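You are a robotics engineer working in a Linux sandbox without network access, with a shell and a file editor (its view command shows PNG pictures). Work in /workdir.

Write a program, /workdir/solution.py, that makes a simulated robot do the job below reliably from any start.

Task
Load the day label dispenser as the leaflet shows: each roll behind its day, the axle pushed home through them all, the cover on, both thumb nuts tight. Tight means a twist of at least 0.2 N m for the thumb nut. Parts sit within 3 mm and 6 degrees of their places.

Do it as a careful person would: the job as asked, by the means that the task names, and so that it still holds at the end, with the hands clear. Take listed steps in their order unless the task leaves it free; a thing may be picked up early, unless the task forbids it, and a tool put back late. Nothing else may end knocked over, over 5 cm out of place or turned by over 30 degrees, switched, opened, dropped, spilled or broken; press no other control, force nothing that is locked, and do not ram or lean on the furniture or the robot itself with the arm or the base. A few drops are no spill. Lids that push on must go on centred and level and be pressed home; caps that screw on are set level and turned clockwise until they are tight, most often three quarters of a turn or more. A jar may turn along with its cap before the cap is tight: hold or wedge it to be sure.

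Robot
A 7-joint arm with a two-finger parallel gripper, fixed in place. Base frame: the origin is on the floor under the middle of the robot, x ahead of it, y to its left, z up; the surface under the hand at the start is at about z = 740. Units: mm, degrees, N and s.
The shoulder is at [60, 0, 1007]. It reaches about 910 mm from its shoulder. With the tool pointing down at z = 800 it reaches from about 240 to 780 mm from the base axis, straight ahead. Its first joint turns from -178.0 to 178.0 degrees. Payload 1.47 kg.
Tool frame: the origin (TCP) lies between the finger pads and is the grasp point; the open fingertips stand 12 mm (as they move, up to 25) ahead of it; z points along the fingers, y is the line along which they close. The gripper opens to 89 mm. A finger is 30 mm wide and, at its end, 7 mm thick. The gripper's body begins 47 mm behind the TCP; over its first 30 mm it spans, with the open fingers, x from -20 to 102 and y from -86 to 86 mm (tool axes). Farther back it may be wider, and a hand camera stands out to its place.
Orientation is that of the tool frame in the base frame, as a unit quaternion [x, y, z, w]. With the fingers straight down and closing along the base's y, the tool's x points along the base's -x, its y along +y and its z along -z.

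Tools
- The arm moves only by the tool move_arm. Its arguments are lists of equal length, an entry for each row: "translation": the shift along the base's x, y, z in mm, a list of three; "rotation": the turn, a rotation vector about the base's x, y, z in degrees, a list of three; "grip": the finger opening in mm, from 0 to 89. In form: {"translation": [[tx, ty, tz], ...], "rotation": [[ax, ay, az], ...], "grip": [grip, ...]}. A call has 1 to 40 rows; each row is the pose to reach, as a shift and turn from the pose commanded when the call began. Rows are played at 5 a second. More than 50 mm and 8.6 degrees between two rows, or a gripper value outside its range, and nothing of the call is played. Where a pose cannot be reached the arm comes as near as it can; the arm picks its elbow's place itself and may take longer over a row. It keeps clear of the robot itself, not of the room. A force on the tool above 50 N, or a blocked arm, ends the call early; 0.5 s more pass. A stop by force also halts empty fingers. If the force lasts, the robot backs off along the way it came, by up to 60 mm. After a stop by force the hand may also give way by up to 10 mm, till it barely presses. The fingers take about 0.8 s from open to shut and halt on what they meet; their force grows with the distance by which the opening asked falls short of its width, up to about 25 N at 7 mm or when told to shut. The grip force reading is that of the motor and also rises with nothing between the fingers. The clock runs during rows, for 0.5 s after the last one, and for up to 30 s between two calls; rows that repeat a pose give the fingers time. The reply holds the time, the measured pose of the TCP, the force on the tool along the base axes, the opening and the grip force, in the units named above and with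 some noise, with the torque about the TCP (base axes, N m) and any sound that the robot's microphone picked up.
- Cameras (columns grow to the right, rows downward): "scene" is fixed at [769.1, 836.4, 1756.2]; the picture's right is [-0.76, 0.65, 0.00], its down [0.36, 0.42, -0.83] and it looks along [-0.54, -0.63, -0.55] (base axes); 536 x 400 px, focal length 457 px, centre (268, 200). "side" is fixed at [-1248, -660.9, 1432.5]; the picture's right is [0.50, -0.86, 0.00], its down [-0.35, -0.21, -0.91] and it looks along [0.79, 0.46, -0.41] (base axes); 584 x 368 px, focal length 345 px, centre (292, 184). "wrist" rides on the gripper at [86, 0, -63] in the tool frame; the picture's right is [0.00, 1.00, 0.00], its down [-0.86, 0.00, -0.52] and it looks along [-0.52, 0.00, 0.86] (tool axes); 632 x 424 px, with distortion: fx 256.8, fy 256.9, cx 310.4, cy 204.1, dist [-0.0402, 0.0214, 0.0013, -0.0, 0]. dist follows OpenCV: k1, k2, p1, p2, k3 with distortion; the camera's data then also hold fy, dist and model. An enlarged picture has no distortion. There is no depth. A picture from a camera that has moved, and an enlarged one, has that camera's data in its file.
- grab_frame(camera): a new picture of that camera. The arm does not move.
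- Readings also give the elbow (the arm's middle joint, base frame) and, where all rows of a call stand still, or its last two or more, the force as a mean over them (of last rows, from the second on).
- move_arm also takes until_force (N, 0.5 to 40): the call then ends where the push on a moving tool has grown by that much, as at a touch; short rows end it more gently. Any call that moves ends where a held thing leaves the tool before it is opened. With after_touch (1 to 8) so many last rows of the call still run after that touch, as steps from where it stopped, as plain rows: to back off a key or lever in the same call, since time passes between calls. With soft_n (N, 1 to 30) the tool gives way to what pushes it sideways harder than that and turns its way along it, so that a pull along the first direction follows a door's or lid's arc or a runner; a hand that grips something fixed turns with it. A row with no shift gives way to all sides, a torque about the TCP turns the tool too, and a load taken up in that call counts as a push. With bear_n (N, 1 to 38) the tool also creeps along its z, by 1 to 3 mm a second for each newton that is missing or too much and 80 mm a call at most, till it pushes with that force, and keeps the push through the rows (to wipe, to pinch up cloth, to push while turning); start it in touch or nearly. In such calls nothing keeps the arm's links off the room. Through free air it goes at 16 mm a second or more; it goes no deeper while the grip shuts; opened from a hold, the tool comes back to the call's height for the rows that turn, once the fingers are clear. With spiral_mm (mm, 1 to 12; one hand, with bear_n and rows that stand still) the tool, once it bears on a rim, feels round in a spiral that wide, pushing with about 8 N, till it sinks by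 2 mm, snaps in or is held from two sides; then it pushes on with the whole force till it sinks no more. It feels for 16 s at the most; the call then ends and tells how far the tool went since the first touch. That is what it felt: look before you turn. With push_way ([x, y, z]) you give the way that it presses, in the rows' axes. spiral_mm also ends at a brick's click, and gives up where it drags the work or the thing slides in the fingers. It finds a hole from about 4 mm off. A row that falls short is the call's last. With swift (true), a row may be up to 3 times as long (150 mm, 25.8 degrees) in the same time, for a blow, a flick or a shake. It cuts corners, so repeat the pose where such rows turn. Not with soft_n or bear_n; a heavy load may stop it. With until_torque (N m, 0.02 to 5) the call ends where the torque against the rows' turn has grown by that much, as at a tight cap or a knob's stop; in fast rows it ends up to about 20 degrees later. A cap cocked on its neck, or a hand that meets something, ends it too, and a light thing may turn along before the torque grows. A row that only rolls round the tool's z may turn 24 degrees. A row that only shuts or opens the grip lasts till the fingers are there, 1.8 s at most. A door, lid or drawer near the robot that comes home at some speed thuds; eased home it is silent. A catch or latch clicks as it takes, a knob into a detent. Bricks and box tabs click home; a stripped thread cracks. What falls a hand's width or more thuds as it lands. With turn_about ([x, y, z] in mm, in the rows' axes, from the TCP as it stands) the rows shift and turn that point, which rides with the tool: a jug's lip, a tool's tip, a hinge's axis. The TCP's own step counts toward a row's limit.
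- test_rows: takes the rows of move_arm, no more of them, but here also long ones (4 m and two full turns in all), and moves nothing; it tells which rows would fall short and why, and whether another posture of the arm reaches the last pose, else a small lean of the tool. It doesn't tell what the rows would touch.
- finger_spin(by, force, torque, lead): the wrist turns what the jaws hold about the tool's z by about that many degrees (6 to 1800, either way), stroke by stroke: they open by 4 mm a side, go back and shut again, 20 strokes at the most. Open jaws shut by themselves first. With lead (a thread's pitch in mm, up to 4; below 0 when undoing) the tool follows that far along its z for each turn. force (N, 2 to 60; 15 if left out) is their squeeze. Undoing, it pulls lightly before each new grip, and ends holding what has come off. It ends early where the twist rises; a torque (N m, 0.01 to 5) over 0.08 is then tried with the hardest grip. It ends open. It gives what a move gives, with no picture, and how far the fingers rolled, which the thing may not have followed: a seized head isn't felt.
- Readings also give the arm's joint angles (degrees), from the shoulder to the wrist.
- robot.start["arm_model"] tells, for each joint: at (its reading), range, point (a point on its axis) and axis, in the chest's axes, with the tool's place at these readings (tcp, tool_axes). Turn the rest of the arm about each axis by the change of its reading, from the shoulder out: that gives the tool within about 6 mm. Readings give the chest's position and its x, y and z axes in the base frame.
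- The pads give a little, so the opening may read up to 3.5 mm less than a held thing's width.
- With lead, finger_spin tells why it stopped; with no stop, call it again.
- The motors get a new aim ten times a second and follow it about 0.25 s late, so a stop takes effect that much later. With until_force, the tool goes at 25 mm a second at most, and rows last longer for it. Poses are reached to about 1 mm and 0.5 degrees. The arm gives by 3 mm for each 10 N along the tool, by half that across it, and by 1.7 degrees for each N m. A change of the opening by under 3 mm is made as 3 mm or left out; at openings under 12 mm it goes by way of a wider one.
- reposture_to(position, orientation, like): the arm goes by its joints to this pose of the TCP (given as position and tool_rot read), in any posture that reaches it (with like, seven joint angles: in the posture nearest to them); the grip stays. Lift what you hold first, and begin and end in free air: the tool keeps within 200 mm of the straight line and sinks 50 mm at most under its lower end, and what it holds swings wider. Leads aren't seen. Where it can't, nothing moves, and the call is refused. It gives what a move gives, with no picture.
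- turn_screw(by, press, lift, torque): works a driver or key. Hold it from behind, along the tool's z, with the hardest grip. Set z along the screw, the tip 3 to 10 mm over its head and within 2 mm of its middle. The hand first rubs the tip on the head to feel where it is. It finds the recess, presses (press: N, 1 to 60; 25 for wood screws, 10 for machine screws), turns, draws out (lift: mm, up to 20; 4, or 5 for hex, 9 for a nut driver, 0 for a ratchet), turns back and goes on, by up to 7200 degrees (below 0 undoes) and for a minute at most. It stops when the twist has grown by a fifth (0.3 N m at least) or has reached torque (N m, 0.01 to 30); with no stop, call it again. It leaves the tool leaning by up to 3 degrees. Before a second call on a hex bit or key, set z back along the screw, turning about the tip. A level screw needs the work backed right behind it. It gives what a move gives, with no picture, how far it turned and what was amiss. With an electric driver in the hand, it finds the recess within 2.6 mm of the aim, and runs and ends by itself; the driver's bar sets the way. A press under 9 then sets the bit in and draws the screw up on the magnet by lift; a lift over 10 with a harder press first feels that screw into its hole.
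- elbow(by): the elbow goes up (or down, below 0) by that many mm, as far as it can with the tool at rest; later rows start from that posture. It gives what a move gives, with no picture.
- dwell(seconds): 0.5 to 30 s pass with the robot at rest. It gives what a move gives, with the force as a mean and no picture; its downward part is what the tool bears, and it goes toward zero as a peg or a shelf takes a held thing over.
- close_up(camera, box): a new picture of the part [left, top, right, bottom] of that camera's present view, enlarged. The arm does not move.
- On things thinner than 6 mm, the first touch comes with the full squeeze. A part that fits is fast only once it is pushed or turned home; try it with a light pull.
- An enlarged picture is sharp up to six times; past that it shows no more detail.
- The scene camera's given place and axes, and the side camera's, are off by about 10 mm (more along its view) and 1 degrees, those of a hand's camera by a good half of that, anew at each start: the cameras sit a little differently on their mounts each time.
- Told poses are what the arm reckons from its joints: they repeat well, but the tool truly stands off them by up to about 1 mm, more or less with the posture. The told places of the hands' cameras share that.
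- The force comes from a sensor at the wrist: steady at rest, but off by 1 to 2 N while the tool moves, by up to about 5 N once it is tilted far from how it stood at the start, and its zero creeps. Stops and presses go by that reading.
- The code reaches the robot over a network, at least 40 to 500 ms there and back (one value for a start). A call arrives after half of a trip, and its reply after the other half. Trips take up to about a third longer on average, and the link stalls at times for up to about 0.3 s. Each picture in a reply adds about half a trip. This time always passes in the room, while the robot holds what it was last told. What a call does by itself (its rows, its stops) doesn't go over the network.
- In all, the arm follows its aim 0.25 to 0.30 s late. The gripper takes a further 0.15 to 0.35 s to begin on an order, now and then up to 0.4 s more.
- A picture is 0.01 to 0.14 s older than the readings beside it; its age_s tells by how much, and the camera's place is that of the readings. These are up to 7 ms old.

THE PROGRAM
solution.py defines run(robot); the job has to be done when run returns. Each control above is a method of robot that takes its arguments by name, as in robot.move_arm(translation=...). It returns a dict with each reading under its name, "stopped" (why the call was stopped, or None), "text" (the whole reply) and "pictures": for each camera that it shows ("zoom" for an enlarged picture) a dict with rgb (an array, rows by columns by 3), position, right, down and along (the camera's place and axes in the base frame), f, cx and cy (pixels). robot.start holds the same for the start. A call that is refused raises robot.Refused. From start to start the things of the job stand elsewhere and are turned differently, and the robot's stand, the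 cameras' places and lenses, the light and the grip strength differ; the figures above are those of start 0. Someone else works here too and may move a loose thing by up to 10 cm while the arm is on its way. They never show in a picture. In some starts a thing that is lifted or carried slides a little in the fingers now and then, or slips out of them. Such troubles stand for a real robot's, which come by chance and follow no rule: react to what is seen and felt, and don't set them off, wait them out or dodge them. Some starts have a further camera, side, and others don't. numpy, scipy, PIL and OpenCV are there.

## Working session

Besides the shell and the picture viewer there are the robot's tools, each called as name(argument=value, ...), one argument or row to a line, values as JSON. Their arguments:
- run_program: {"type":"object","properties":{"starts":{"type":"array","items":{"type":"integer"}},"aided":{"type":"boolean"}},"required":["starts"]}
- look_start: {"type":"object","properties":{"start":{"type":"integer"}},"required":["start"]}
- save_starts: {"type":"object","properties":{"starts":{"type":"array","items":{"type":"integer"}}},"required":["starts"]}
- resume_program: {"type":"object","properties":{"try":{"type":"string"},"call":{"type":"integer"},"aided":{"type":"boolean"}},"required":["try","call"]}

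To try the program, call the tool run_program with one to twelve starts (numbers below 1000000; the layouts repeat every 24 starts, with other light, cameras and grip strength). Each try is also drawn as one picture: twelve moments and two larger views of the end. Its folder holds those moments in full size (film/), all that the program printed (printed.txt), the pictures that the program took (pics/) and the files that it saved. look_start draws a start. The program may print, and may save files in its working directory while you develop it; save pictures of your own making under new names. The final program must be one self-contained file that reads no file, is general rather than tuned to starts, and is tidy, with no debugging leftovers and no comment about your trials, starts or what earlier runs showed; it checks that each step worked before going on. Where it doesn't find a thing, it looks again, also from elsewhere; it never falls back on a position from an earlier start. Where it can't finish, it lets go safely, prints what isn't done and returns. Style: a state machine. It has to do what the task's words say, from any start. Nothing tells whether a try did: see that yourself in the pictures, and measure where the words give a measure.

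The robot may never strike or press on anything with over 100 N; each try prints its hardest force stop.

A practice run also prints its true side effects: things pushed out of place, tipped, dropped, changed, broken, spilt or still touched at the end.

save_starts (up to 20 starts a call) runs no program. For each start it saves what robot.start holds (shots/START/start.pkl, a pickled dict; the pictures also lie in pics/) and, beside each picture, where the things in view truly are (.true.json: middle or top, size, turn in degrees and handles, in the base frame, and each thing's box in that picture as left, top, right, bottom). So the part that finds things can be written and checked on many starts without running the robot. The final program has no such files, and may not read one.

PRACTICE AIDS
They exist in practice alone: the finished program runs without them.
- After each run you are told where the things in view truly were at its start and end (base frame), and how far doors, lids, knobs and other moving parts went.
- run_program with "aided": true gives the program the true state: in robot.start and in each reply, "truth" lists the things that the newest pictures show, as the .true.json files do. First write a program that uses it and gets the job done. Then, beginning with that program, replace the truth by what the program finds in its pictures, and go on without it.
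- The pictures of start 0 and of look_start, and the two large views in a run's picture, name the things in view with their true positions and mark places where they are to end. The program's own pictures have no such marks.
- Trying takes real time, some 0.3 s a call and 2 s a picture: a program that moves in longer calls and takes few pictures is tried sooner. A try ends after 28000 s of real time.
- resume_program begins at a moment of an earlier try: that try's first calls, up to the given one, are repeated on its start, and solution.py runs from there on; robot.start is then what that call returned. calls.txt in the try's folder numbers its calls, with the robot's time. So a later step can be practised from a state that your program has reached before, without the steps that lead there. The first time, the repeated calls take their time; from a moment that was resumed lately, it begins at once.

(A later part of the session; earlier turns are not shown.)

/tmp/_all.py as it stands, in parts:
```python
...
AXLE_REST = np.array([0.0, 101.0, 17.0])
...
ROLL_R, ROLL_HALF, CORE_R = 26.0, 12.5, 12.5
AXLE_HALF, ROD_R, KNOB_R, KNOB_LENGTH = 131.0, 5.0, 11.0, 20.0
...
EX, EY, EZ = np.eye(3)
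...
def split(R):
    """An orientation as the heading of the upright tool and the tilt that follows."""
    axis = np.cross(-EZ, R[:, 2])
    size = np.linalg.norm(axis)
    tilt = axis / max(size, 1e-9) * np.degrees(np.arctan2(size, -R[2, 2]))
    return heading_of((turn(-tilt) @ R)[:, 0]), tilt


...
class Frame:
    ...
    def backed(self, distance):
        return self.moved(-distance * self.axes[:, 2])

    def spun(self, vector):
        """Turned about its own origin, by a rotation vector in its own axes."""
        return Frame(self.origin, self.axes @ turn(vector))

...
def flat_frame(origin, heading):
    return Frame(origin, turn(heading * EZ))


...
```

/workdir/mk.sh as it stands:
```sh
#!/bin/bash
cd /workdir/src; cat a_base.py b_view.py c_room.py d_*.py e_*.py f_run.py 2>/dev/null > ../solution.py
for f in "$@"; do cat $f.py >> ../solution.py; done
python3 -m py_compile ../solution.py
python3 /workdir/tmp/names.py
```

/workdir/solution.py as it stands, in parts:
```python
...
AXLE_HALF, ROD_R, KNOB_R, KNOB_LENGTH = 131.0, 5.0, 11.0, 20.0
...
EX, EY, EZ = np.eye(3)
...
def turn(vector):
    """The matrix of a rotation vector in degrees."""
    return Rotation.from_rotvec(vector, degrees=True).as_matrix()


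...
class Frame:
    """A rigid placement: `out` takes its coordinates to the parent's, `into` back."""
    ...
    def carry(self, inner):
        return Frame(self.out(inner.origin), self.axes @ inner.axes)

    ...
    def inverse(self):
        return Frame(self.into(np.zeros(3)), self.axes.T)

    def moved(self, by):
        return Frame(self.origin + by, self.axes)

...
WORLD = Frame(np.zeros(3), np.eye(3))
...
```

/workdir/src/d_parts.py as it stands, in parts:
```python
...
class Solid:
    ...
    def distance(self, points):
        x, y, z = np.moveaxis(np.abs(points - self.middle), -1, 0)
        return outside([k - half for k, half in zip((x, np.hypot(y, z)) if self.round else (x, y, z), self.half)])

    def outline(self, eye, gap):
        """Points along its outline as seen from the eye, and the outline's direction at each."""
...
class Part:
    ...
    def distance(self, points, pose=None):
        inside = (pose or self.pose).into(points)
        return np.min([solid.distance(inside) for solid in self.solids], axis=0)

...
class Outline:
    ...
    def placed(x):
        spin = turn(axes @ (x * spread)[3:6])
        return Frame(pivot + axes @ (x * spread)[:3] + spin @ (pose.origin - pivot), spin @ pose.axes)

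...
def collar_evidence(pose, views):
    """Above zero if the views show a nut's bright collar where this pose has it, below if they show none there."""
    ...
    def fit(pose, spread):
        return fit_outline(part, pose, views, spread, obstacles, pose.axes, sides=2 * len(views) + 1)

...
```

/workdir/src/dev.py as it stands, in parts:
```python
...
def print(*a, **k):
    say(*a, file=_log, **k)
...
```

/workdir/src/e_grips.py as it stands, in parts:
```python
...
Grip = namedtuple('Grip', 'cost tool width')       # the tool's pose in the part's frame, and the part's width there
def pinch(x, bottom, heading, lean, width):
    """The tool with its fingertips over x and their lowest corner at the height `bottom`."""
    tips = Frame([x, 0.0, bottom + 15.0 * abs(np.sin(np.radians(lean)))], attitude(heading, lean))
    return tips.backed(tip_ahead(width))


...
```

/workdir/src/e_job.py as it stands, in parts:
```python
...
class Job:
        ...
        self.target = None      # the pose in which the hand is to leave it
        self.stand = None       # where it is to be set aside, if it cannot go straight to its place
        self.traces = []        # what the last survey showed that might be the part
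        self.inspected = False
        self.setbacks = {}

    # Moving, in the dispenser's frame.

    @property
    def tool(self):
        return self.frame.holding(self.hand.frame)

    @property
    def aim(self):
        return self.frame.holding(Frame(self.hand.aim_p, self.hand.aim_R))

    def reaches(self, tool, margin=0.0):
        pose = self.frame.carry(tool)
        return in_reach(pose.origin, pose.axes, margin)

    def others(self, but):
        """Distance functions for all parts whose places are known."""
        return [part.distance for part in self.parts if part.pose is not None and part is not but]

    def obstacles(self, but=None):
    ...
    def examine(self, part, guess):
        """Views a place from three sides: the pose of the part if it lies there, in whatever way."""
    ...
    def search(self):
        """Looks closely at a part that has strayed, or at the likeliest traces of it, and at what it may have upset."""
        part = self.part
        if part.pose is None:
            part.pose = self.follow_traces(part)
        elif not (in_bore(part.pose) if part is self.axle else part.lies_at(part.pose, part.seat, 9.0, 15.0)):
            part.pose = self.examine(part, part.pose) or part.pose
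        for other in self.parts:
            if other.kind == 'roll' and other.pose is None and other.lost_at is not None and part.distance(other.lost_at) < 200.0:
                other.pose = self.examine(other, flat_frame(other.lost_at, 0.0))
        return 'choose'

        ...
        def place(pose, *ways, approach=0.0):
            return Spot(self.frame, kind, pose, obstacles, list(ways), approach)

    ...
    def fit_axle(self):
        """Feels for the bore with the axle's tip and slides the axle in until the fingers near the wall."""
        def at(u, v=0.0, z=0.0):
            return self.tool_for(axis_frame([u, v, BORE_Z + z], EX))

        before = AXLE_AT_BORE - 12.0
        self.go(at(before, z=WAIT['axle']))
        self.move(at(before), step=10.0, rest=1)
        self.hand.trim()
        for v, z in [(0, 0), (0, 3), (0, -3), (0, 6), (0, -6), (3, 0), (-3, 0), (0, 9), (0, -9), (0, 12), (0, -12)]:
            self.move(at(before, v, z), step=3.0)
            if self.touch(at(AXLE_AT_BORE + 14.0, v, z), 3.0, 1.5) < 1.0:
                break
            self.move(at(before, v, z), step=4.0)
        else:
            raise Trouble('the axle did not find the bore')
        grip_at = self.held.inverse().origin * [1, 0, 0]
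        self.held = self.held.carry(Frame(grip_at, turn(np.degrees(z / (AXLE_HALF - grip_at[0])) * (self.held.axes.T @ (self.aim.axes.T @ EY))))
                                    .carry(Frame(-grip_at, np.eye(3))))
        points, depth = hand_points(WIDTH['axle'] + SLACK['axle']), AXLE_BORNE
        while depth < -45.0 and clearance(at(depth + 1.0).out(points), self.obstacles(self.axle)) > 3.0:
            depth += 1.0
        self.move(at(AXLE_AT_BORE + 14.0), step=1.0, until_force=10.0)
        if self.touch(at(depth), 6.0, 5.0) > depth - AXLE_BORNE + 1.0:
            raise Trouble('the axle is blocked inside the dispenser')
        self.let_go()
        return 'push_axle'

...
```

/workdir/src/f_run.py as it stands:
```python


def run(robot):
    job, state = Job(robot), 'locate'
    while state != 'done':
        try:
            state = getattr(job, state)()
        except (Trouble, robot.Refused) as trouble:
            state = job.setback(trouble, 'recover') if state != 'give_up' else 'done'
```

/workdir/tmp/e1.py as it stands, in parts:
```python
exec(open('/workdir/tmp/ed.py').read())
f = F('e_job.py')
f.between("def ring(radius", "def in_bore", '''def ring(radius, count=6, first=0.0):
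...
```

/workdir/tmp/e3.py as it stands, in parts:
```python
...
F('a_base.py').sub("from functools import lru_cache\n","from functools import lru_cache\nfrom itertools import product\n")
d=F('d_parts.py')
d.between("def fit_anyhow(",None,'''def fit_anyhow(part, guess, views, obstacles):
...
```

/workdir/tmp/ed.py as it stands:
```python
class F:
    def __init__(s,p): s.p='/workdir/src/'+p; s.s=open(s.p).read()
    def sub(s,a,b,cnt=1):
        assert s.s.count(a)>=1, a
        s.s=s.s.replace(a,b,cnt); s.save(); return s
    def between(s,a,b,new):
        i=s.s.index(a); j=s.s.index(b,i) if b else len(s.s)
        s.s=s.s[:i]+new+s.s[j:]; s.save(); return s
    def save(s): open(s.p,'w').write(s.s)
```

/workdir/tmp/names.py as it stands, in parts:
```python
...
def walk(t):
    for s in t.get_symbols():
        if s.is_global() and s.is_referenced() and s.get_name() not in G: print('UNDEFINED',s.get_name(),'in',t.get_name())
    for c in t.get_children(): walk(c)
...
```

View /workdir/runs/056_start19/film.png

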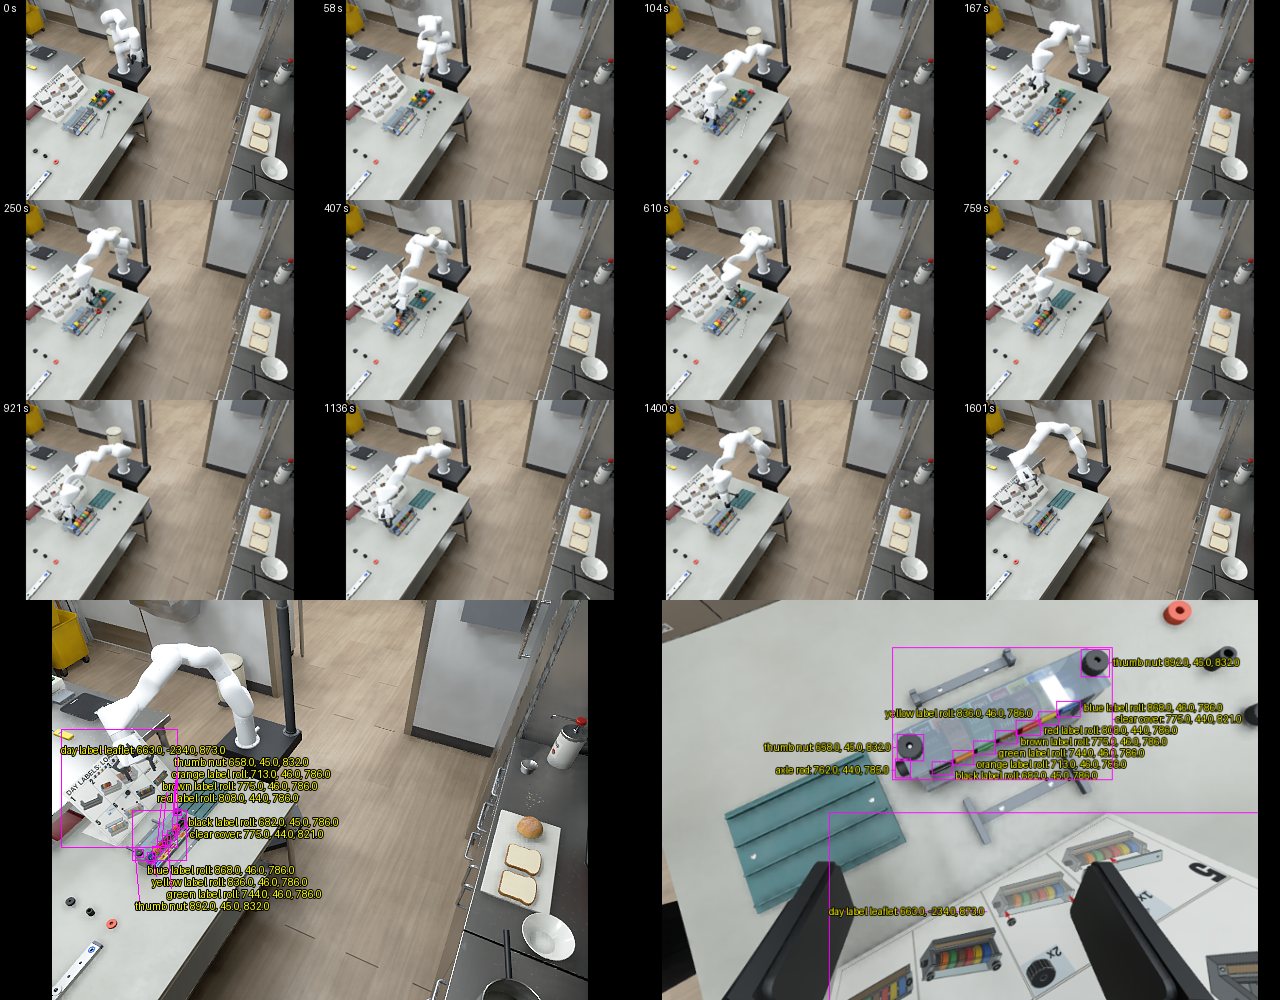

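```bash
cd /workdir && sed -n '/STATE take red roll t=204/,/STATE recover red roll t=225/p' runs/056_start19/log.txt | cut -c1-230 | grep -v "TRUE .*\(nut\|axle\|cover\)"; sed -n '/STATE take brown roll t=353/,/STATE recover brown roll t=446/p' runs/056_start19/log.txt | cut -c1-210 | grep -v "TRUE .*\(nut\|axle\|cover\|blue\|yellow\|green\|black\)"
```

```text
STATE take red roll t=204
   SWIVEL 124 38 [85.9, 50.9, -56.8, 118.2, -33.6, 35.5, 120.3]
   [124 t=211.9] 33  p=[-197.3  111.5   66.4] F=[0.2 0.3 0.2] M=[ 0.04  0.05 -0.01] w=81.9 gf=0.1 j=[85, 50, -56, 118, -33, 35, 120]   
  MEASURE w0125 red roll q 1.00 [-150.6   52.9   13.8] moved [-0.7  0.3  1. ] [-0. -0.  0.] h 2.2 z 89.3 
  MEASURE w0125 red roll q 1.00 [-150.3   52.5   12.8] moved [-0.  0.  0.] [-0. -0.  0.] h 2.6 z 89.3 
   [126 t=214.2] 4  p=[-191.3   94.7   56.5] F=[0.  0.2 0.4] M=[ 0.01  0.03 -0.02] w=63.9 gf=0.1 j=[86, 53, -60, 122, -38, 25, 122]   
   [127 t=215.7] 14 {'until_force': 5.0} p=[-185.4   91.2   53.5] F=[0.1 0.7 0.7] M=[ 0.04  0.04 -0.02] w=63.9 gf=0.1 j=[85, 53, -59, 122, -38, 24, 122] stopped in row 4: TOUCH  
   [128 t=221.0] 40 {'until_force': 5.0} p=[-175.    81.5   44.6] F=[0.8 2.7 1.8] M=[ 0.03  0.05 -0.04] w=64.9 gf=0.0 j=[82, 55, -59, 120, -38, 22, 122] stopped in row 23: TOUCH  
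   [129 t=223.0] 32 {'until_force': 5.0} p=[-172.1   81.4   43.5] F=[0.7 2.8 1.9] M=[ 0.02  0.07 -0.07] w=64.3 gf=0.0 j=[82, 56, -58, 120, -38, 23, 122] stopped in row 7: TOUCH  
   [130 t=225.2] 30 {'until_force': 5.0} p=[-168.1   80.4   42.3] F=[-0.   0.2  0.6] M=[0.05 0.04 0.  ] w=63.6 gf=0.0 j=[81, 56, -58, 119, -38, 22, 122] stopped in row 8: TOUCH  
TROUBLE take red roll the fingers met something beside the red roll
Setback: the fingers met something beside the red roll.
STATE recover red roll t=225
STATE take brown roll t=353
   [195 t=357.8] 14  p=[-214.4   37.3  122. ] F=[ 0.4 -0.2 -0.2] M=[0.04 0.03 0.  ] w=54.7 gf=0.0 j=[3, 14, 6, 117, -1, 48, -31]   
  MEASURE w0196 brown roll q 0.70 [-221.2   31.    31.3] moved [ 0.5 -0.6  1.3] [0.1 0.1 3. ] h -45.4 z -0.1 err [-0.  -1.1 -0.5] true yaw -149.9 tilt 82
  MEASURE w0196 brown roll q 0.66 [-221.9   30.3   30. ] moved [-0.  -0.1  0. ] [0.  0.  0.5] h -44.8 z -0.1 err [-0.7 -1.8 -1.8] true yaw -149.9 tilt 82
   [197 t=364.0] 24  p=[-178.3    6.8  109.9] F=[ 0.5 -0.4 -0.6] M=[ 0.07  0.09 -0.02] w=81.9 gf=0.1 j=[-12, 41, 19, 78, 0, 85, -128]   
  MEASURE w0198 brown roll q 0.72 [-220.5   30.8   32. ] moved [1.4 0.5 2. ] [ 0.   0.  -1.8] h -46.7 z -0.2 err [ 0.7 -1.4  0.2] true yaw -149.9 tilt 82
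  MEASURE w0198 brown roll q 0.66 [-221.1   30.7   30. ] moved [-0.4  0.2  0. ] [-0.  -0.   0.1] h -46.5 z -0.2 err [ 0.1 -1.4 -1.8] true yaw -149.9 tilt 82
   [199 t=366.3] 4  p=[-183.3   -1.3   89.4] F=[ 0.5 -0.2 -0.4] M=[0.05 0.07 0.01] w=63.9 gf=0.0 j=[-17, 44, 20, 79, 5, 84, -133]   
   [200 t=369.8] 14 {'until_force': 5.0} p=[-206.5   17.3   42.5] F=[ 0.6 -0.5 -0.2] M=[0.07 0.08 0.  ] w=63.9 gf=0.1 j=[-17, 44, 21, 88, 5, 75, -133]   
   [201 t=371.9] 4  p=[-206.6   17.2   42.6] F=[ 0.6 -0.5 -0.1] M=[0.06 0.1  0.01] w=51.7 gf=27.7 j=[-17, 44, 21, 88, 5, 75, -133]   
   [202 t=374.9] 6 {'until_force': 15.0} p=[-206.4   16.9  103.4] F=[ 0.5 -0.3 -0.8] M=[0.05 0.08 0.  ] w=51.7 gf=27.2 j=[-18, 38, 22, 87, 6, 81, -132]   
STATE fit_roll brown roll t=375
   [203 t=383.2] 38  p=[-18.5  -0.8 142.7] F=[ 0.3  0.3 -0.1] M=[-0.06  0.08 -0.03] w=51.7 gf=27.4 j=[11, 32, -7, 101, 4, 15, 1]   
  MEASURE w0204 brown roll q 0.25 [  1.   -1.4 130.5] moved [ 0.6 -0.7  0.7] [ 0. -0. -0.] h -179.6 z -0.2 err [-2.8  0.3 -0.3] true yaw 75.1 tilt 82
  MEASURE w0204 brown roll q 0.25 [  1.   -1.5 130.3] moved [ 0.6 -0.8  9.5] [ 0.  -0.1 -0. ] h -179.6 z -0.2 err [-2.8  0.2 -0.5] true yaw 75.1 tilt 82
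  MEASURE w0204 brown roll q 0.39 [  5.   -0.5 137.2] moved [4.6 0.1 7.4] [ 0.  -2.2 -0. ] h -179.6 z -2.4 err [1.2 1.1 6.4] true yaw 75.1 tilt 82
   [205 t=384.7] 2  p=[-18.5  -0.8 142.9] F=[0.3 0.3 0.1] M=[-0.03  0.09 -0.02] w=51.7 gf=27.3 j=[11, 32, -7, 101, 4, 15, 1]   
   [206 t=388.9] 32 {'until_force': 3.0} p=[-17.9  -0.7 106.1] F=[0.3 0.3 0.5] M=[-0.03  0.04 -0.02] w=51.7 gf=27.0 j=[10, 36, -6, 101, 5, 10, 0] stopped in row 18: TOUCH  
   [207 t=390.5] 40 {'until_force': 3.0} p=[-18.6  -0.9 105.1] F=[0.5 0.  1.8] M=[-0.02  0.06 -0.01] w=51.7 gf=27.5 j=[10, 36, -6, 101, 5, 9, 0] stopped in row 5: TOUCH  
   [208 t=392.4] 6  p=[-18.2  -0.3 143.4] F=[ 0.4  0.2 -0.1] M=[-0.02  0.08 -0.02] w=51.7 gf=26.6 j=[11, 32, -7, 101, 4, 14, 1]   
  MEASURE w0209 brown roll q 0.24 [  0.8  -0.6 131. ] moved [ 0.  -0.4  0.4] [ 0. -0. -0.] h -179.7 z -0.3 err [-3.   1.  -0.8] true yaw 73.1 tilt 80
  MEASURE w0209 brown roll q 0.25 [ -0.6  -0.4 128.3] moved [-1.3 -0.2  6.8] [ 0. -0. -0.] h -179.7 z -0.3 err [-4.4  1.3 -3.5] true yaw 73.1 tilt 80
  MEASURE w0209 brown roll q 0.46 [  6.    0.1 139.5] moved [5.3 0.3 8.9] [ 0. -3. -0.] h -179.7 z -3.3 err [2.2 1.8 7.6] true yaw 73.1 tilt 80
   [210 t=393.8] 2  p=[-16.8  -0.8 143. ] F=[ 0.2  0.1 -0.2] M=[-0.01  0.06  0.  ] w=51.7 gf=27.4 j=[10, 32, -7, 100, 4, 15, 1]   
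   [211 t=398.0] 32 {'until_force': 3.0} p=[-16.3  -1.  105.6] F=[0.3 0.2 0.7] M=[-0.02  0.04 -0.01] w=51.7 gf=27.0 j=[10, 36, -6, 101, 5, 10, 0] stopped in row 18: TOUCH  
   [212 t=399.6] 40 {'until_force': 3.0} p=[-16.8  -0.8 105.3] F=[0.2 0.2 1. ] M=[-0.03  0.01 -0.02] w=51.7 gf=27.1 j=[10, 36, -6, 101, 5, 9, 0] stopped in row 5: TOUCH  
   [213 t=401.4] 6  p=[-16.9  -0.3 143. ] F=[ 0.4  0.1 -0.2] M=[-0.01  0.07 -0.01] w=51.7 gf=27.0 j=[11, 32, -7, 100, 4, 15, 1]   
  MEASURE w0214 brown roll q 0.24 [  1.8  -0.4 130.3] moved [-0.2 -0.2  0.2] [ 0. -0. -0.] h -179.8 z -0.3 err [-3.   1.2 -1.5] true yaw 73.1 tilt 80
  MEASURE w0214 brown roll q 0.23 [  0.8  -0.4 128.2] moved [-1.3 -0.2  7. ] [ 0.  -0.1 -0. ] h -179.8 z -0.3 err [-4.   1.2 -3.6] true yaw 73.1 tilt 80
  MEASURE w0214 brown roll q 0.43 [  7.3   0.1 139.3] moved [5.3 0.4 9.2] [ 0.  -2.9  0. ] h -179.7 z -3.2 err [2.5 1.8 7.5] true yaw 73.1 tilt 80
   [215 t=402.8] 2  p=[-19.5  -0.3 142.6] F=[0.5 0.4 0. ] M=[-0.05  0.1  -0.04] w=51.7 gf=26.8 j=[11, 31, -8, 101, 4, 14, 1]   
   [216 t=407.1] 32 {'until_force': 3.0} p=[-19.4  -0.3 105. ] F=[0.3 0.1 1.1] M=[-0.01  0.05  0.  ] w=51.7 gf=26.8 j=[10, 35, -7, 102, 4, 10, 1] stopped in row 18: TOUCH  
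   [217 t=408.5] 40 {'until_force': 3.0} p=[-19.7  -0.4 105. ] F=[ 0.4 -0.1  1.3] M=[0.02 0.04 0.02] w=51.7 gf=26.7 j=[10, 35, -7, 102, 4, 10, 1] stopped in row 4: TOUCH  
   [218 t=410.4] 6  p=[-19.8  -1.  142.7] F=[ 0.3  0.3 -0.2] M=[-0.04  0.07 -0.01] w=51.7 gf=26.9 j=[11, 31, -7, 101, 4, 14, 1]   
TROUBLE fit_roll brown roll the brown roll did not go down into its place
   TRUE red label roll [32.8 -0.6 45.8] yaw -89.9 tilt 90 [755.0, 816.0]  
   TRUE brown label roll [  2.8  -1.7 130.8] yaw 73.1 tilt 80 [834.0, 909.0]  
   TRUE orange label roll [-262.2   34.1   29.8] yaw -93.9 tilt 90 [742.0, 798.0]  
   TRUE day label leaflet [-111.9 -278.8  132.8] yaw -176.9 tilt 0 [740.0, 1005.0]  
   TRUE spacer sleeve [364.9 -44.3  11.8] yaw -179.9 tilt 0 [740.0, 764.0]  
   TRUE bearing ring [364.8  55.7   4.8] yaw -179.9 tilt 0 [740.0, 750.0]  
Setback: the brown roll did not go down into its place.
STATE recover brown roll t=410
   [220 t=411.8] 3  p=[-19.9  -1.  142.4] F=[ 0.4  0.2 -0.1] M=[-0.04  0.09 -0.02] w=51.7 gf=26.8 j=[11, 31, -7, 101, 4, 14, 1]   
   [221 t=414.9] 8 {'until_force': 10.0} p=[-19.7  -0.6 202.6] F=[ 0.4  0.  -0.2] M=[-0.    0.09  0.  ] w=51.7 gf=26.7 j=[11, 26, -8, 99, 3, 22, 2]   
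   SWIVEL 222 4 [11.8, 26.6, -8.9, 99.1, 3.2, 22.4, 2.2]
   [222 t=415.9] elbow {'by': 300.0} p=[-19.7  -0.6 202.4] F=[ 0.2  0.1 -0.2] M=[-0.02  0.06 -0.01] w=51.7 gf=26.6 j=[11, 26, -8, 99, 3, 22, 2]  {'out of reach, approached as far as the arm can': 'row 1'} SHORT
STATE set_aside brown roll t=416
   [223 t=423.9] 37  p=[-207.2   17.4  102.4] F=[ 0.7 -0.4 -1.2] M=[0.07 0.1  0.  ] w=51.7 gf=27.1 j=[-18, 38, 22, 87, 6, 81, -132]   
   [224 t=426.6] 10 {'until_force': 3.0} p=[-206.8   17.4   54.4] F=[ 0.4 -0.5 -0.5] M=[ 0.07  0.05 -0.01] w=51.7 gf=26.9 j=[-18, 43, 21, 88, 5, 76, -133]   
   [225 t=429.4] 11 {'until_force': 3.0} p=[-206.3   17.2   42.5] F=[ 0.5 -0.4  0.3] M=[0.07 0.1  0.02] w=51.7 gf=26.9 j=[-18, 44, 21, 88, 5, 75, -133] stopped in row 11: TOUCH  
   [226 t=430.8] 4 {'until_force': 3.0} p=[-206.2   17.2   42.5] F=[ 0.4 -0.2  0.4] M=[0.06 0.06 0.01] w=51.7 gf=27.4 j=[-18, 44, 21, 88, 5, 75, -133] stopped in row 4: TOUCH  
   [227 t=432.6] 4  p=[-206.2   17.2   42.5] F=[ 0.4 -0.3 -0.1] M=[0.05 0.06 0.01] w=63.2 gf=0.2 j=[-18, 44, 21, 88, 5, 75, -133]   
   [228 t=435.7] 6 {'until_force': 10.0} p=[-207.3   17.3  103.2] F=[ 0.3 -0.3 -0.5] M=[0.05 0.07 0.  ] w=63.2 gf=0.0 j=[-19, 38, 23, 87, 6, 81, -132]   
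   [229 t=436.6] 1  p=[-207.3   17.2  102.8] F=[ 0.5 -0.4 -0.4] M=[0.05 0.09 0.  ] w=63.2 gf=0.1 j=[-19, 38, 23, 87, 6, 81, -132]   
CHECKPOINT take 229 436.6
STATE take brown roll t=437
   [230 t=438.9] 6  p=[-175.    -8.2  106.6] F=[ 0.7 -0.5 -0.6] M=[ 0.08  0.03 -0.03] w=82.3 gf=0.1 j=[-18, 45, 22, 74, 4, 88, -132]   
  MEASURE w0231 brown roll q 0.84 [-220.3   31.3   22.9] moved [ 0.8  0.6 -7.1] [ 0.   0.  -1.4] h -47.9 z -0.2 err [ 1.9 -0.8 -8.9] true yaw -150.9 tilt 80
   [232 t=445.6] 25  p=[-212.9   36.2  125.3] F=[ 0.3 -0.2 -0.1] M=[ 0.02  0.04 -0.01] w=55.1 gf=0.1 j=[0, 14, 8, 116, -2, 49, -31]   
  MEASURE w0233 brown roll q 0.53 [-223.2   27.2   27. ] moved [-2.9 -4.1  4.1] [0.  0.  1.4] h -46.5 z -0.2 err [-1.  -4.9 -4.9] true yaw -150.9 tilt 80
TROUBLE take brown roll the brown roll is no longer where it was
   TRUE red label roll [32.8 -0.6 45.8] yaw -89.9 tilt 90 [755.0, 816.0]  
   TRUE brown label roll [-222.2   32.1   31.8] yaw -150.9 tilt 80 [733.0, 810.0]  
   TRUE orange label roll [-262.2   34.1   29.8] yaw -93.9 tilt 90 [742.0, 798.0]  
   TRUE day label leaflet [-111.9 -278.8  132.8] yaw -176.9 tilt 0 [740.0, 1005.0]  
Setback: the brown roll is no longer where it was.
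STATE recover brown roll t=446
```

```bash
cd /workdir && sed -n '1,/STATE take red roll t=204/p' runs/056_start19/log.txt | cut -c1-200 | grep -v "^   \["; grep -h "MEASURE.*brown" runs/055_start19/log.txt | head -5 | cut -c1-200
python3 - <<'E'
import glob,re,collections,numpy as np
Q=collections.defaultdict(list)
for d in glob.glob('/workdir/runs/05[0-5]_*'):
    st=''
    for l in open(d+'/log.txt'):
        if l.startswith('STATE'): st=l.split()[1]
        m=re.match(r'  MEASURE (w\d+) (\w+) roll q ([\d.]+) .*?err \[(.*?)\]',l)
        if m and st in('take','survey'):
            e=np.array(m.group(4).split(),float)
            if np.abs(e).max()<4: Q[st,m.group(2)].append(float(m.group(3)))
for k in sorted(Q): print(k,len(Q[k]),np.percentile(Q[k],[0,2,5,25,50]).round(2))
E
```

```text
CHECKPOINT survey 89 165.0
STATE survey red roll t=165
  MEASURE w0092 red roll q 0.94 [-150.3   52.8   12.6] moved [ 1.6 -0.4  0.1] [-0. -0.  0.] h 164.9 z 90.0 
  MEASURE w0093 brown roll q 0.52 [-231.6   32.3   16.5] moved [-0.2 -1.   0. ] [-0.1 -0.   0. ] h 95.0 z 89.9 
  MEASURE w0094 brown roll q 0.47 [-223.    32.8   30. ] moved [ 0.4  0.  -0. ] [ 0.   0.  -0.2] h -0.2 z -0.0 
  MEASURE w0095 green roll q 0.77 [-346.9  -51.8   30. ] moved [3.9 0.2 0. ] [ 0.  -0.   0.2] h 0.2 z 0.0 
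  MEASURE w0096 orange roll q 0.41 [-269.7   33.8   16.5] moved [ 0.  -0.9  0. ] [-0. -0.  0.] h 106.0 z 89.9 
  MEASURE w0097 orange roll q 0.79 [-262.6   34.4   30.1] moved [-2.3  0.3  0.1] [ 0. -0. -0.] h -0.0 z 0.0 
  MEASURE w0098 black roll q 0.98 [-290.9  -52.    29.9] moved [ 1.1  0.4 -0.1] [0.  0.1 8.6] h -1.4 z -0.1 
  MEASURE w0099 axle q 1.70 [-65.3 180.1   8.2] moved [ 0.8  1.1 -0. ] [-0.  -0.  -0.2] h 21.3 z -1.3 
  MEASURE w0100 cover q 0.97 [ -0.5 -86.6  15.3] moved [0.7 0.1 0.3] [ 0.1 -0.2 -0.4] h 1.6 z 0.2 
  MEASURE w0101 MON nut q 0.99 [-230.2  162.8    8. ] moved [-1.2  1.2  0. ] [ 0.  0. -0.] h -88.8 z 90.0 
  MEASURE w0102 SUN nut q 0.47 [-227.6   30.8   17.5] moved [ 0.4 -1.2 -0. ] [ 0.  -0.  -0.5] h 39.5 z 0.0 
  MEASURE w0105 brown roll q 0.42 [-226.3   32.3   16.5] moved [-3.1  1.1 -0. ] [ 0. -0.  0.] h -149.1 z 90.0 
  MEASURE w0106 brown roll q 0.59 [-222.3   31.4   30. ] moved [ 2.5 -0.1 -0. ] [0.  0.  3.9] h -6.1 z -0.0 
  MEASURE w0107 SUN nut q 1.00 [-319.2  163.6    8. ] moved [-0.3  0.8  0. ] [-0. -0.  0.] h 156.2 z 90.0 
  MEASURE w0110 brown roll q 0.60 [-230.2   24.9   16.5] moved [ 2.2 -1.7 -0. ] [-0. -0.  0.] h 164.7 z 90.0 
  MEASURE w0111 brown roll q 0.42 [-226.5   29.4   30. ] moved [-1.4 -3.1  0. ] [ 0.  -0.   1.4] h 51.4 z 0.0 
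  MEASURE w0114 brown roll q 0.28 [-225.2   28.2   30.1] moved [-6.   1.6  0.1] [0.  0.  3.1] h -76.9 z -0.0 
  MEASURE w0115 brown roll q 0.75 [-233.8   37.2   16.6] moved [-4.5  6.5  0.1] [-0. -0.  0.] h 149.2 z 90.0 
STATE search red roll t=183
   SWIVEL 122 10 [27.4, 32.3, -18.9, 84.5, 3.3, 71.9, -45.4]
  EXAMINE [117, 119, 121] red roll q 0.99 [-149.9   52.6   12.8] h 1 tilt 1  2.7s
STATE choose red roll t=200
CHECKPOINT take 123 203.6
STATE take red roll t=204
  MEASURE w0031 brown roll q 0.97 [-205.8   33.7   29.9] moved [ 0.4  0.2 -0.1] [ 0.  -0.1  0.1] h 0.1 z 0.1 err [ 0.4 -0.4  0.1] true yaw -89.9 tilt 90
  MEASURE w0149 brown roll q 0.13 [-498.9  395.2   12.6] moved [1.3 4.5 0.1] [ 0. -0.  0.] h -123.2 z 90.0 
  MEASURE w0150 brown roll q 0.24 [-494.5  380.9   26.1] moved [-2.4  6.2  0.1] [-0.   0.   1.1] h 71.1 z -0.0 
  MEASURE w0205 brown roll q 0.00 [ 0.  0. 46.] moved [0. 0. 0.] [0. 0. 0.] h 0.0 z 0.0 err [218.2 -37.1  24.2] true yaw -35.9 tilt 168
  MEASURE w0210 brown roll q 0.10 [ 2.6  0.  46. ] moved [2.6 0.  0. ] [ 0.   0.  -0.2] h -0.2 z -0.0 err [220.8 -37.1  24.2] true yaw -35.9 tilt 168
('survey', 'black') 106 [0.38 0.56 0.81 0.94 0.98]
('survey', 'blue') 41 [0.2  0.24 0.29 0.48 0.91]
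('survey', 'brown') 69 [0.2  0.26 0.35 0.73 0.97]
('survey', 'green') 84 [0.25 0.25 0.26 0.9  0.96]
('survey', 'orange') 78 [0.44 0.88 0.98 0.99 1.  ]
('survey', 'red') 47 [0.52 0.55 0.57 0.98 1.  ]
('survey', 'yellow') 48 [0.35 0.37 0.41 0.52 1.  ]
('take', 'black') 52 [0.85 0.86 0.95 0.96 0.96]
('take', 'blue') 60 [0.9  0.9  0.9  0.94 0.96]
('take', 'brown') 92 [0.   0.   0.   0.9  0.94]
('take', 'green') 78 [0.91 0.92 0.93 0.96 0.97]
('take', 'orange') 76 [0.98 0.98 0.98 0.99 0.99]
('take', 'red') 78 [0.85 0.89 0.95 0.97 0.98]
('take', 'yellow') 60 [0.93 0.97 0.98 0.99 1.  ]
```

```bash
cd /workdir && cp -r src src_bak7 && python3 - <<'E'
exec(open('/workdir/tmp/ed.py').read())
F('e_job.py').sub("""            if other.kind == 'roll' and other.pose is None and other.lost_at is not None and part.distance(other.lost_at) < 200.0:
                other.pose = self.examine(other, flat_frame(other.lost_at, 0.0))
""","""            if other.kind == 'roll' and other is not part and other.upset and part.distance(other.lost_at) < 200.0:
                other.pose = self.examine(other, other.pose or flat_frame(other.lost_at, 0.0)) or other.pose
""")
F('d_parts.py').sub("""    @property
    def solids(self):""","""    @property
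    def upset(self):
        \"\"\"Whether it was lost from sight and has not been seen again in the same place.\"\"\"
        if self.done or self.lost_at is None:
            return False
        return self.pose is None or np.linalg.norm(self.pose.origin - self.lost_at) > 8.0

    @property
    def solids(self):""")
E
sed -n '/def strokes/,/def inspect/p' src/e_job.py; sed -n 1,32p src/b_view.py
```

```text
    def strokes(self, nut):
        """The lean and the first and last heading for turning a nut clockwise as far as the arm can at a time."""
        outward = azimuth(self.frame.out(nut.seat.origin)) - self.frame.heading
        points, obstacles = hand_points(WIDTH['nut'] + SLACK['nut'])[::2], self.obstacles(nut)
        for lean in range(0, 61, 5):
            def fits(roll):
                tools = [nut_pinch(outward + roll, lean).moved(nut.seat.origin + z * EZ) for z in (0.0, 20.0)]
                return all(self.reaches(tool, 2.0) for tool in tools) and clearance(tools[0].out(points), obstacles) > 1.0

            if fits(0):
                first, last = (next((roll - step for roll in range(step, 25 * step, step) if not fits(roll)), 24 * step)
                               for step in (5, -5))
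                if first - last >= 70:
                    return lean, outward + first, outward + last
        raise Trouble('the %s cannot be turned from here' % nut)

    def tighten(self):
        """Runs the nut down its stud, stroke by stroke, and on until it holds the twist and the pads slip on it."""
        nut, hand, width = self.part, self.hand, WIDTH['nut']
        lean, first, last = self.strokes(nut)
        if self.held is not None:
            self.let_go(20.0)
        turned = 0.0

        def at(heading):
            z = max(NUT_START_Z - THREAD_PITCH * turned / 360.0, NUT_Z) - NUT_Z
            return nut_pinch(heading, lean).moved(nut.seat.origin + z * EZ)

        def sweep(start, end, pace, rest=0, **options):
            headings = list(np.linspace(start, end, int(np.ceil(abs(end - start) / pace)) + 1)[1:]) + [end] * rest
            poses = [self.frame.carry(at(heading)) for heading in headings]
            return hand.play([(pose.origin, pose.axes) for pose in poses], **options)

        def twist():
            return (hand.moment + np.cross(hand.p - self.frame.out(nut.seat.origin), hand.force) / 1000.0)[2]

        self.go(at(first).moved(20.0 * EZ), width + SLACK['nut'], lowest=0.0)
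        if self.touch(at(first), 5.0, 3.0) > 2.0:
            raise Trouble('the fingers met something beside the %s' % nut)
        snug, twists = False, []
        while turned < 3600.0 and (len(twists) < 12 or sum(max(t - TIGHT, 0.0) for t in twists) < 0.5):
            zero = twist()
            hand.set_grip(0.0)
            if abs(hand.width - width + 0.5) > 3.0:
                raise Trouble('the %s is not on its stud' % nut)
            if snug:
                heading, felt = first, []
                while heading - 10.0 >= max(last, first - 140.0):
                    if not sweep(heading, heading - 10.0, 3.5):
                        raise Trouble('the hand was stopped at the %s' % nut)
                    heading -= 10.0
                    felt.append(twist() - zero)
                snug = max(felt) > SNUG
                twists = twists + felt if snug else []
            else:
                snug = not sweep(first, last, 8.0, until_torque=0.15)
                heading = last + (self.tool.heading - last + 30.0) % 360.0 - 30.0 if snug else last
            turned += first - heading
            hand.set_grip(width + SLACK['nut'])
            sweep(heading, first, 8.0, rest=2)
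        if sum(t > TIGHT for t in twists) < 3:
            raise Trouble('the %s does not come tight' % nut)
        self.move(self.aim.moved(LIFT * EZ), step=10.0, until_force=10.0)
        return 'check'

    def inspect(self):


class View:
    """An enlarged picture of the hand camera, with the camera's corrected place."""

    def __init__(self, picture, tool, opening, mount, within=WORLD, tint=None):
        self.rgb = picture['rgb']
        self.f = float(picture['f'])
        self.centre = np.array([picture['cx'], picture['cy']], float) - 0.5
        left, _, right = np.linalg.svd(np.column_stack([picture[k] for k in ('right', 'down', 'along')]))
        self.told = within.holding(Frame(picture['position'], left @ right))
        self.tool, self.opening = within.holding(tool), opening
        self.remount(mount)
        self.free = self.clear_of_fingers(1.2 if mount.origin.any() else 7.0)
        smooth = cv2.GaussianBlur(self.rgb.astype(np.float32), (0, 0), 0.8)
        self.white = white_of(smooth, self.free) if tint is None else tint
        self.colour = (smooth / self.white).astype(np.float32)
        self.hue, self.sat, self.val = cv2.split(cv2.cvtColor(self.colour, cv2.COLOR_RGB2HSV))

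    def remount(self, mount):
        self.camera = self.told.carry(mount)

    def project(self, points, camera=None):
        q = (camera or self.camera).into(points)
        return q[..., :2] / np.maximum(q[..., 2:], 1.0) * self.f + self.centre

    def rays(self, pixels):
        q = (np.asarray(pixels, float) - self.centre) / self.f
        return unit(np.concatenate([q, np.ones_like(q[..., :1])], -1) @ self.camera.axes.T)

    def on_level(self, pixels, z):
        """Where the pixels' rays meet the level plane at height z."""
```

```bash
cd /workdir && python3 - <<'E'
exec(open('/workdir/tmp/ed.py').read())
F('e_job.py').sub("""        grip_at = self.held.inverse().origin * [1, 0, 0]
        self.held = self.held.carry(Frame(grip_at, turn(np.degrees(z / (AXLE_HALF - grip_at[0])) * (self.held.axes.T @ (self.aim.axes.T @ EY))))
                                    .carry(Frame(-grip_at, np.eye(3))))
""","""        grip_at = self.held.inverse().origin * EX       # the height at which the tip went in tells how the axle droops
        droop = np.degrees(z / (AXLE_HALF - grip_at[0])) * self.aim.carry(self.held).axes[1]
        self.held = self.held.carry(Frame(grip_at, turn(droop))).carry(WORLD.moved(-grip_at))
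""")
E
./mk.sh; wc -l solution.py; awk 'length>125{print FILENAME":"FNR": "length": "$0}' src/[a-e]_*.py src/f_run.py
python3 - <<'E'
import ast,re,collections
s=open('/workdir/solution.py').read(); t=ast.parse(s)
names=set()
for n in ast.walk(t):
    if isinstance(n,(ast.FunctionDef,ast.ClassDef)): names.add(n.name)
    if isinstance(n,ast.Name) and isinstance(n.ctx,ast.Store): names.add(n.id)
    if isinstance(n,ast.Attribute) and isinstance(n.ctx,ast.Store): names.add(n.attr)
    if isinstance(n,ast.alias): names.add(n.asname or n.name)
print([n for n in names if len(re.findall(r'\b%s\b'%re.escape(n),s))<2])
E
python3 -m pyflakes solution.py 2>&1 | head; grep -n "open(\|import\|print(" solution.py
```

```text
2084 solution.py
src/d_parts.py:158: 131:     return np.any([(distance(along) < 0.8).any(0) for distance in obstacles], axis=0) if obstacles else np.zeros(len(points), bool)
src/d_parts.py:271: 135:     return placed(x), float(np.sum(shares) / max(len(shares), sides) + 0.7 * found[outline.shiny].sum() / max(outline.shiny.sum(), 30))
src/d_parts.py:283: 127:     images = [np.nan_to_num(np.where(view.free, image, np.nan), nan=np.nanmedian(image)) for view, image in zip(views, images)]
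src/d_parts.py:330: 132:         for swing, (height, pitch) in product((0, 9, -9, 18, -18), ((0, 0), (8, 0), (16, 0), (4, 9), (4, 17), (30, -9), (55, -15))):
src/d_parts.py:338: 130:         fits = [fit(guess.moved(0.25 * abs(tilt) * EZ).spun(tilt * EX), (10, 12, 12, 12, 8, 3)) for tilt in (0, 20, -20, 40, -40)]
src/d_parts.py:344: 133:     return max((fit(pose, (4, 3, 3, 0.01, 12, 12)) for pose in poses), key=lambda fit: fit[1] + 0.3 * collar_evidence(fit[0], views))
src/d_spot.py:94: 126:         if abs(on_rest[1] - AXLE_REST[1]) < 7.0 and abs(axis[1]) < 0.07 and abs(on_rest[0] - knob.middle[0] * axis[0]) < 50.0:
src/e_grips.py:50: 128:         by_faces = [Grip(15.0 + abs(across) - depth, pinch(0.0, -depth, 90, 0, 2 * ROLL_HALF).moved(across * EY), 2 * ROLL_HALF)
src/e_grips.py:63: 134:             for heading in (0, 180) for lean in (0, 8, 16, 24, 32, 40, 48, 56, -8, -16, -24) for offset in offsets for depth in depths
src/e_grips.py:97: 127:     return [Grip(0.0, pinch(KNOB_LENGTH - AXLE_HALF - 19.5, -12.0, heading, lean * (1 - heading / 90), 2 * KNOB_R), 2 * KNOB_R)
src/e_grips.py:151: 131:                 passed = [tool.moved(k * self.ways[0]) for k in (0.25, 0.5)] + [tool.backed(k * self.approach) for k in (0.5, 1.0)]
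src/e_job.py:26: 128: LIKELY = {'roll': 0.65, 'axle': 0.3, 'cover': 0.45, 'nut': 0.6}              # the score in an overview that earns a closer look
src/e_job.py:67: 126:                       + [Part('nut', end, axis_frame([u, 0.0, NUT_Z], EZ)) for end, u in (('MON', STUD_U), ('SUN', -STUD_U))])
src/e_job.py:188: 127:         if (point[1] < EASEL_FOOT and part is not self.cover) or any(np.linalg.norm(point - p) < 15.0 for p in part.missed_at):
src/e_job.py:221: 133:         return [part.seat] + [other.seat for other in self.parts if other.kind == part.kind and other is not part and not other.done]
src/e_job.py:420: 133:             changed = max(np.linalg.norm(turn_between(planned.axes, tool.axes)), np.linalg.norm(planned.origin - tool.origin)) > 25.0
src/e_job.py:573: 129:             axle.pose, share = self.measure(axle, guess, self.view_of(axle, guess, 12.0), (10, 2.5, 1, 0.01, 0.5, 2), pivot=bore)
src/e_job.py:700: 126:         """Frees the hand; a part that is still held goes back to where it was taken, else all loose parts are sought anew."""
['__str__', 'fit_axle', 'fit_roll', 'fit_cover', 'fit_nut']
python3.13: No module named pyflakes
9:from collections import namedtuple
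10:from contextlib import suppress
11:from functools import lru_cache
12:from itertools import product
14:import cv2
15:import numpy as np
16:from scipy.ndimage import gaussian_filter1d, grey_dilation
17:from scipy.optimize import least_squares
18:from scipy.spatial.transform import Rotation
2022:        print('Setback: %s.' % reason)
2069:        print('Not done: %s.' % ', '.join(str(part) for part in self.parts if not part.done))
2074:        print('The dispenser is loaded.')
```

```bash
cd /workdir && python3 - <<'E'
exec(open('/workdir/tmp/ed.py').read())
d=F('d_parts.py')
d.sub("""    return np.any([(distance(along) < 0.8).any(0) for distance in obstacles], axis=0) if obstacles else np.zeros(len(points), bool)
""","""    return np.any([np.zeros(len(points), bool)] + [(distance(along) < 0.8).any(0) for distance in obstacles], axis=0)
""")
d=F('d_parts.py')
d.sub("""    return placed(x), float(np.sum(shares) / max(len(shares), sides) + 0.7 * found[outline.shiny].sum() / max(outline.shiny.sum(), 30))
""","""    rod_share = found[outline.shiny].sum() / max(outline.shiny.sum(), 30)
    return placed(x), float(np.sum(shares) / max(len(shares), sides) + 0.7 * rod_share)
""")
F('d_parts.py').sub("""    images = [np.nan_to_num(np.where(view.free, image, np.nan), nan=np.nanmedian(image)) for view, image in zip(views, images)]
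""","""    images = [np.nan_to_num(np.where(view.free, image, np.nan), nan=np.nanmedian(image))
              for view, image in zip(views, images)]
""")
F('d_parts.py').sub("""        for swing, (height, pitch) in product((0, 9, -9, 18, -18), ((0, 0), (8, 0), (16, 0), (4, 9), (4, 17), (30, -9), (55, -15))):
""","""        ways_to_lie = ((0, 0), (8, 0), (16, 0), (4, 9), (4, 17), (30, -9), (55, -15))
        for swing, (height, pitch) in product((0, 9, -9, 18, -18), ways_to_lie):
""")
F('d_parts.py').sub("""        fits = [fit(guess.moved(0.25 * abs(tilt) * EZ).spun(tilt * EX), (10, 12, 12, 12, 8, 3)) for tilt in (0, 20, -20, 40, -40)]
""","""        fits = [fit(guess.moved(0.25 * abs(tilt) * EZ).spun(tilt * EX), (10, 12, 12, 12, 8, 3))
                for tilt in (0, 20, -20, 40, -40)]
""")
F('d_parts.py').sub("""    return max((fit(pose, (4, 3, 3, 0.01, 12, 12)) for pose in poses), key=lambda fit: fit[1] + 0.3 * collar_evidence(fit[0], views))
""","""    fits = [fit(pose, (4, 3, 3, 0.01, 12, 12)) for pose in poses]
    return max(fits, key=lambda fit: fit[1] + 0.3 * collar_evidence(fit[0], views))
""")
F('d_spot.py').sub("""        if abs(on_rest[1] - AXLE_REST[1]) < 7.0 and abs(axis[1]) < 0.07 and abs(on_rest[0] - knob.middle[0] * axis[0]) < 50.0:
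""","""        along_rest = abs(on_rest[1] - AXLE_REST[1]) < 7.0 and abs(axis[1]) < 0.07
        if along_rest and abs(on_rest[0] - knob.middle[0] * axis[0]) < 50.0:
""")
F('e_grips.py').sub("""        by_faces = [Grip(15.0 + abs(across) - depth, pinch(0.0, -depth, 90, 0, 2 * ROLL_HALF).moved(across * EY), 2 * ROLL_HALF)
""","""        thickness = 2 * ROLL_HALF
        by_faces = [Grip(15.0 + abs(across) - depth, pinch(0.0, -depth, 90, 0, thickness).moved(across * EY), thickness)
""")
F('e_grips.py').sub("""            for heading in (0, 180) for lean in (0, 8, 16, 24, 32, 40, 48, 56, -8, -16, -24) for offset in offsets for depth in depths
""","""            for heading, lean, offset, depth in product((0, 180), (*range(0, 57, 8), -8, -16, -24), offsets, depths)
""")
F('e_grips.py').sub("""    return [Grip(0.0, pinch(KNOB_LENGTH - AXLE_HALF - 19.5, -12.0, heading, lean * (1 - heading / 90), 2 * KNOB_R), 2 * KNOB_R)
""","""    width = 2 * KNOB_R
    return [Grip(0.0, pinch(KNOB_LENGTH - AXLE_HALF - 19.5, -12.0, heading, lean * (1 - heading / 90), width), width)
""")
F('e_grips.py').sub("""                passed = [tool.moved(k * self.ways[0]) for k in (0.25, 0.5)] + [tool.backed(k * self.approach) for k in (0.5, 1.0)]
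""","""                passed = [tool.moved(k * self.ways[0]) for k in (0.25, 0.5)]
                passed += [tool.backed(k * self.approach) for k in (0.5, 1.0)]
""")
E
sed -n 8,32p src/e_job.py; cat tmp/ed.py
```

```text
LIFT, APPROACH = 60.0, 55.0
SNUG, TIGHT = 0.1, 0.2                     # N m: a nut that has reached the cover, and one that is tight

STATIONS = [(-280, 40), (-50, 170), (30, -70), (-300, 230), (170, 170), (-430, -30), (190, -60), (-80, 320)]
STANDS = {
    'roll': [axis_frame([u, v, 30.0], EX) for u in (-210, -250, -290, -330, -370) for v in (35, -51)]
    + [axis_frame([u, v, ROLL_R], EX) for u in (-140, -80, -200, -20) for v in (120, 170, 230)],
    'axle': [axis_frame([u, v, 8.0], level(heading) - AXLE_DIP * EZ) for u in (-60, -140, 0) for v in (170, 220)
             for heading in (0, 180, 30, 150, -30, -150, 60, 120, -60, -120)],
    'cover': [flat_frame([0.0, -101.0, 15.0], 0.0)] + [flat_frame([u, 180.0, 3.0], 0.0) for u in (-60, 0)],
    'nut': [axis_frame([u, v, NUT_HALF], EZ) for u in (-150, -90, -210) for v in (160, 220)],
}
HALFWAY = {     # poses on the way to a stand, for a part that cannot get there in one grip
    'roll': [axis_frame([u, v, ROLL_HALF], EZ) for u in (-200, -140, -260, -80) for v in (150, 210)],
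    'nut': [axis_frame([u, v, NUT_R + 3.0], side * EX) for u in (-200, -130, -270) for v in (150, 210) for side in (1, -1)],
}
LOOSE = {'roll': (8, 8, 1, 1, 1, 8), 'axle': (8, 8, 1, 0.01, 0.1, 3),        # how far a part may be from where it was seen
         'cover': (10, 10, 2, 1, 5, 3), 'nut': (8, 8, 1, 0.5, 0.5, 8)}
LIKELY = {'roll': 0.65, 'axle': 0.3, 'cover': 0.45, 'nut': 0.6}              # the score in an overview that earns a closer look
SURE = {'roll': 0.65, 'axle': 0.75, 'cover': 0.8, 'nut': 0.7}                 # the share of its outline that must be found
SEATED = {'roll': (200.0, 0.0, (5, 5, 1, 0.1, 2, 6)),                        # for a part in its place: the distance and
          'axle': (190.0, 0.35, (10, 2.5, 1, 0.01, 0.1, 0.1)),               # slant of the look, and how far it may be off
          'cover': (260.0, 0.0, (6, 6, 0.5, 1, 1, 2)), 'nut': (190.0, 0.6, (1, 1, 7, 0.1, 0.1, 0.1))}
REDO = {'roll': 'take', 'axle': 'push_axle', 'cover': 'take', 'nut': 'tighten'}
MOST_SETBACKS = 10
class F:
    def __init__(s,p): s.p='/workdir/src/'+p; s.s=open(s.p).read()
    def sub(s,a,b,cnt=1):
        assert s.s.count(a)>=1, a
        s.s=s.s.replace(a,b,cnt); s.save(); return s
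    def between(s,a,b,new):
        i=s.s.index(a); j=s.s.index(b,i) if b else len(s.s)
        s.s=s.s[:i]+new+s.s[j:]; s.save(); return s
    def save(s): open(s.p,'w').write(s.s)
```

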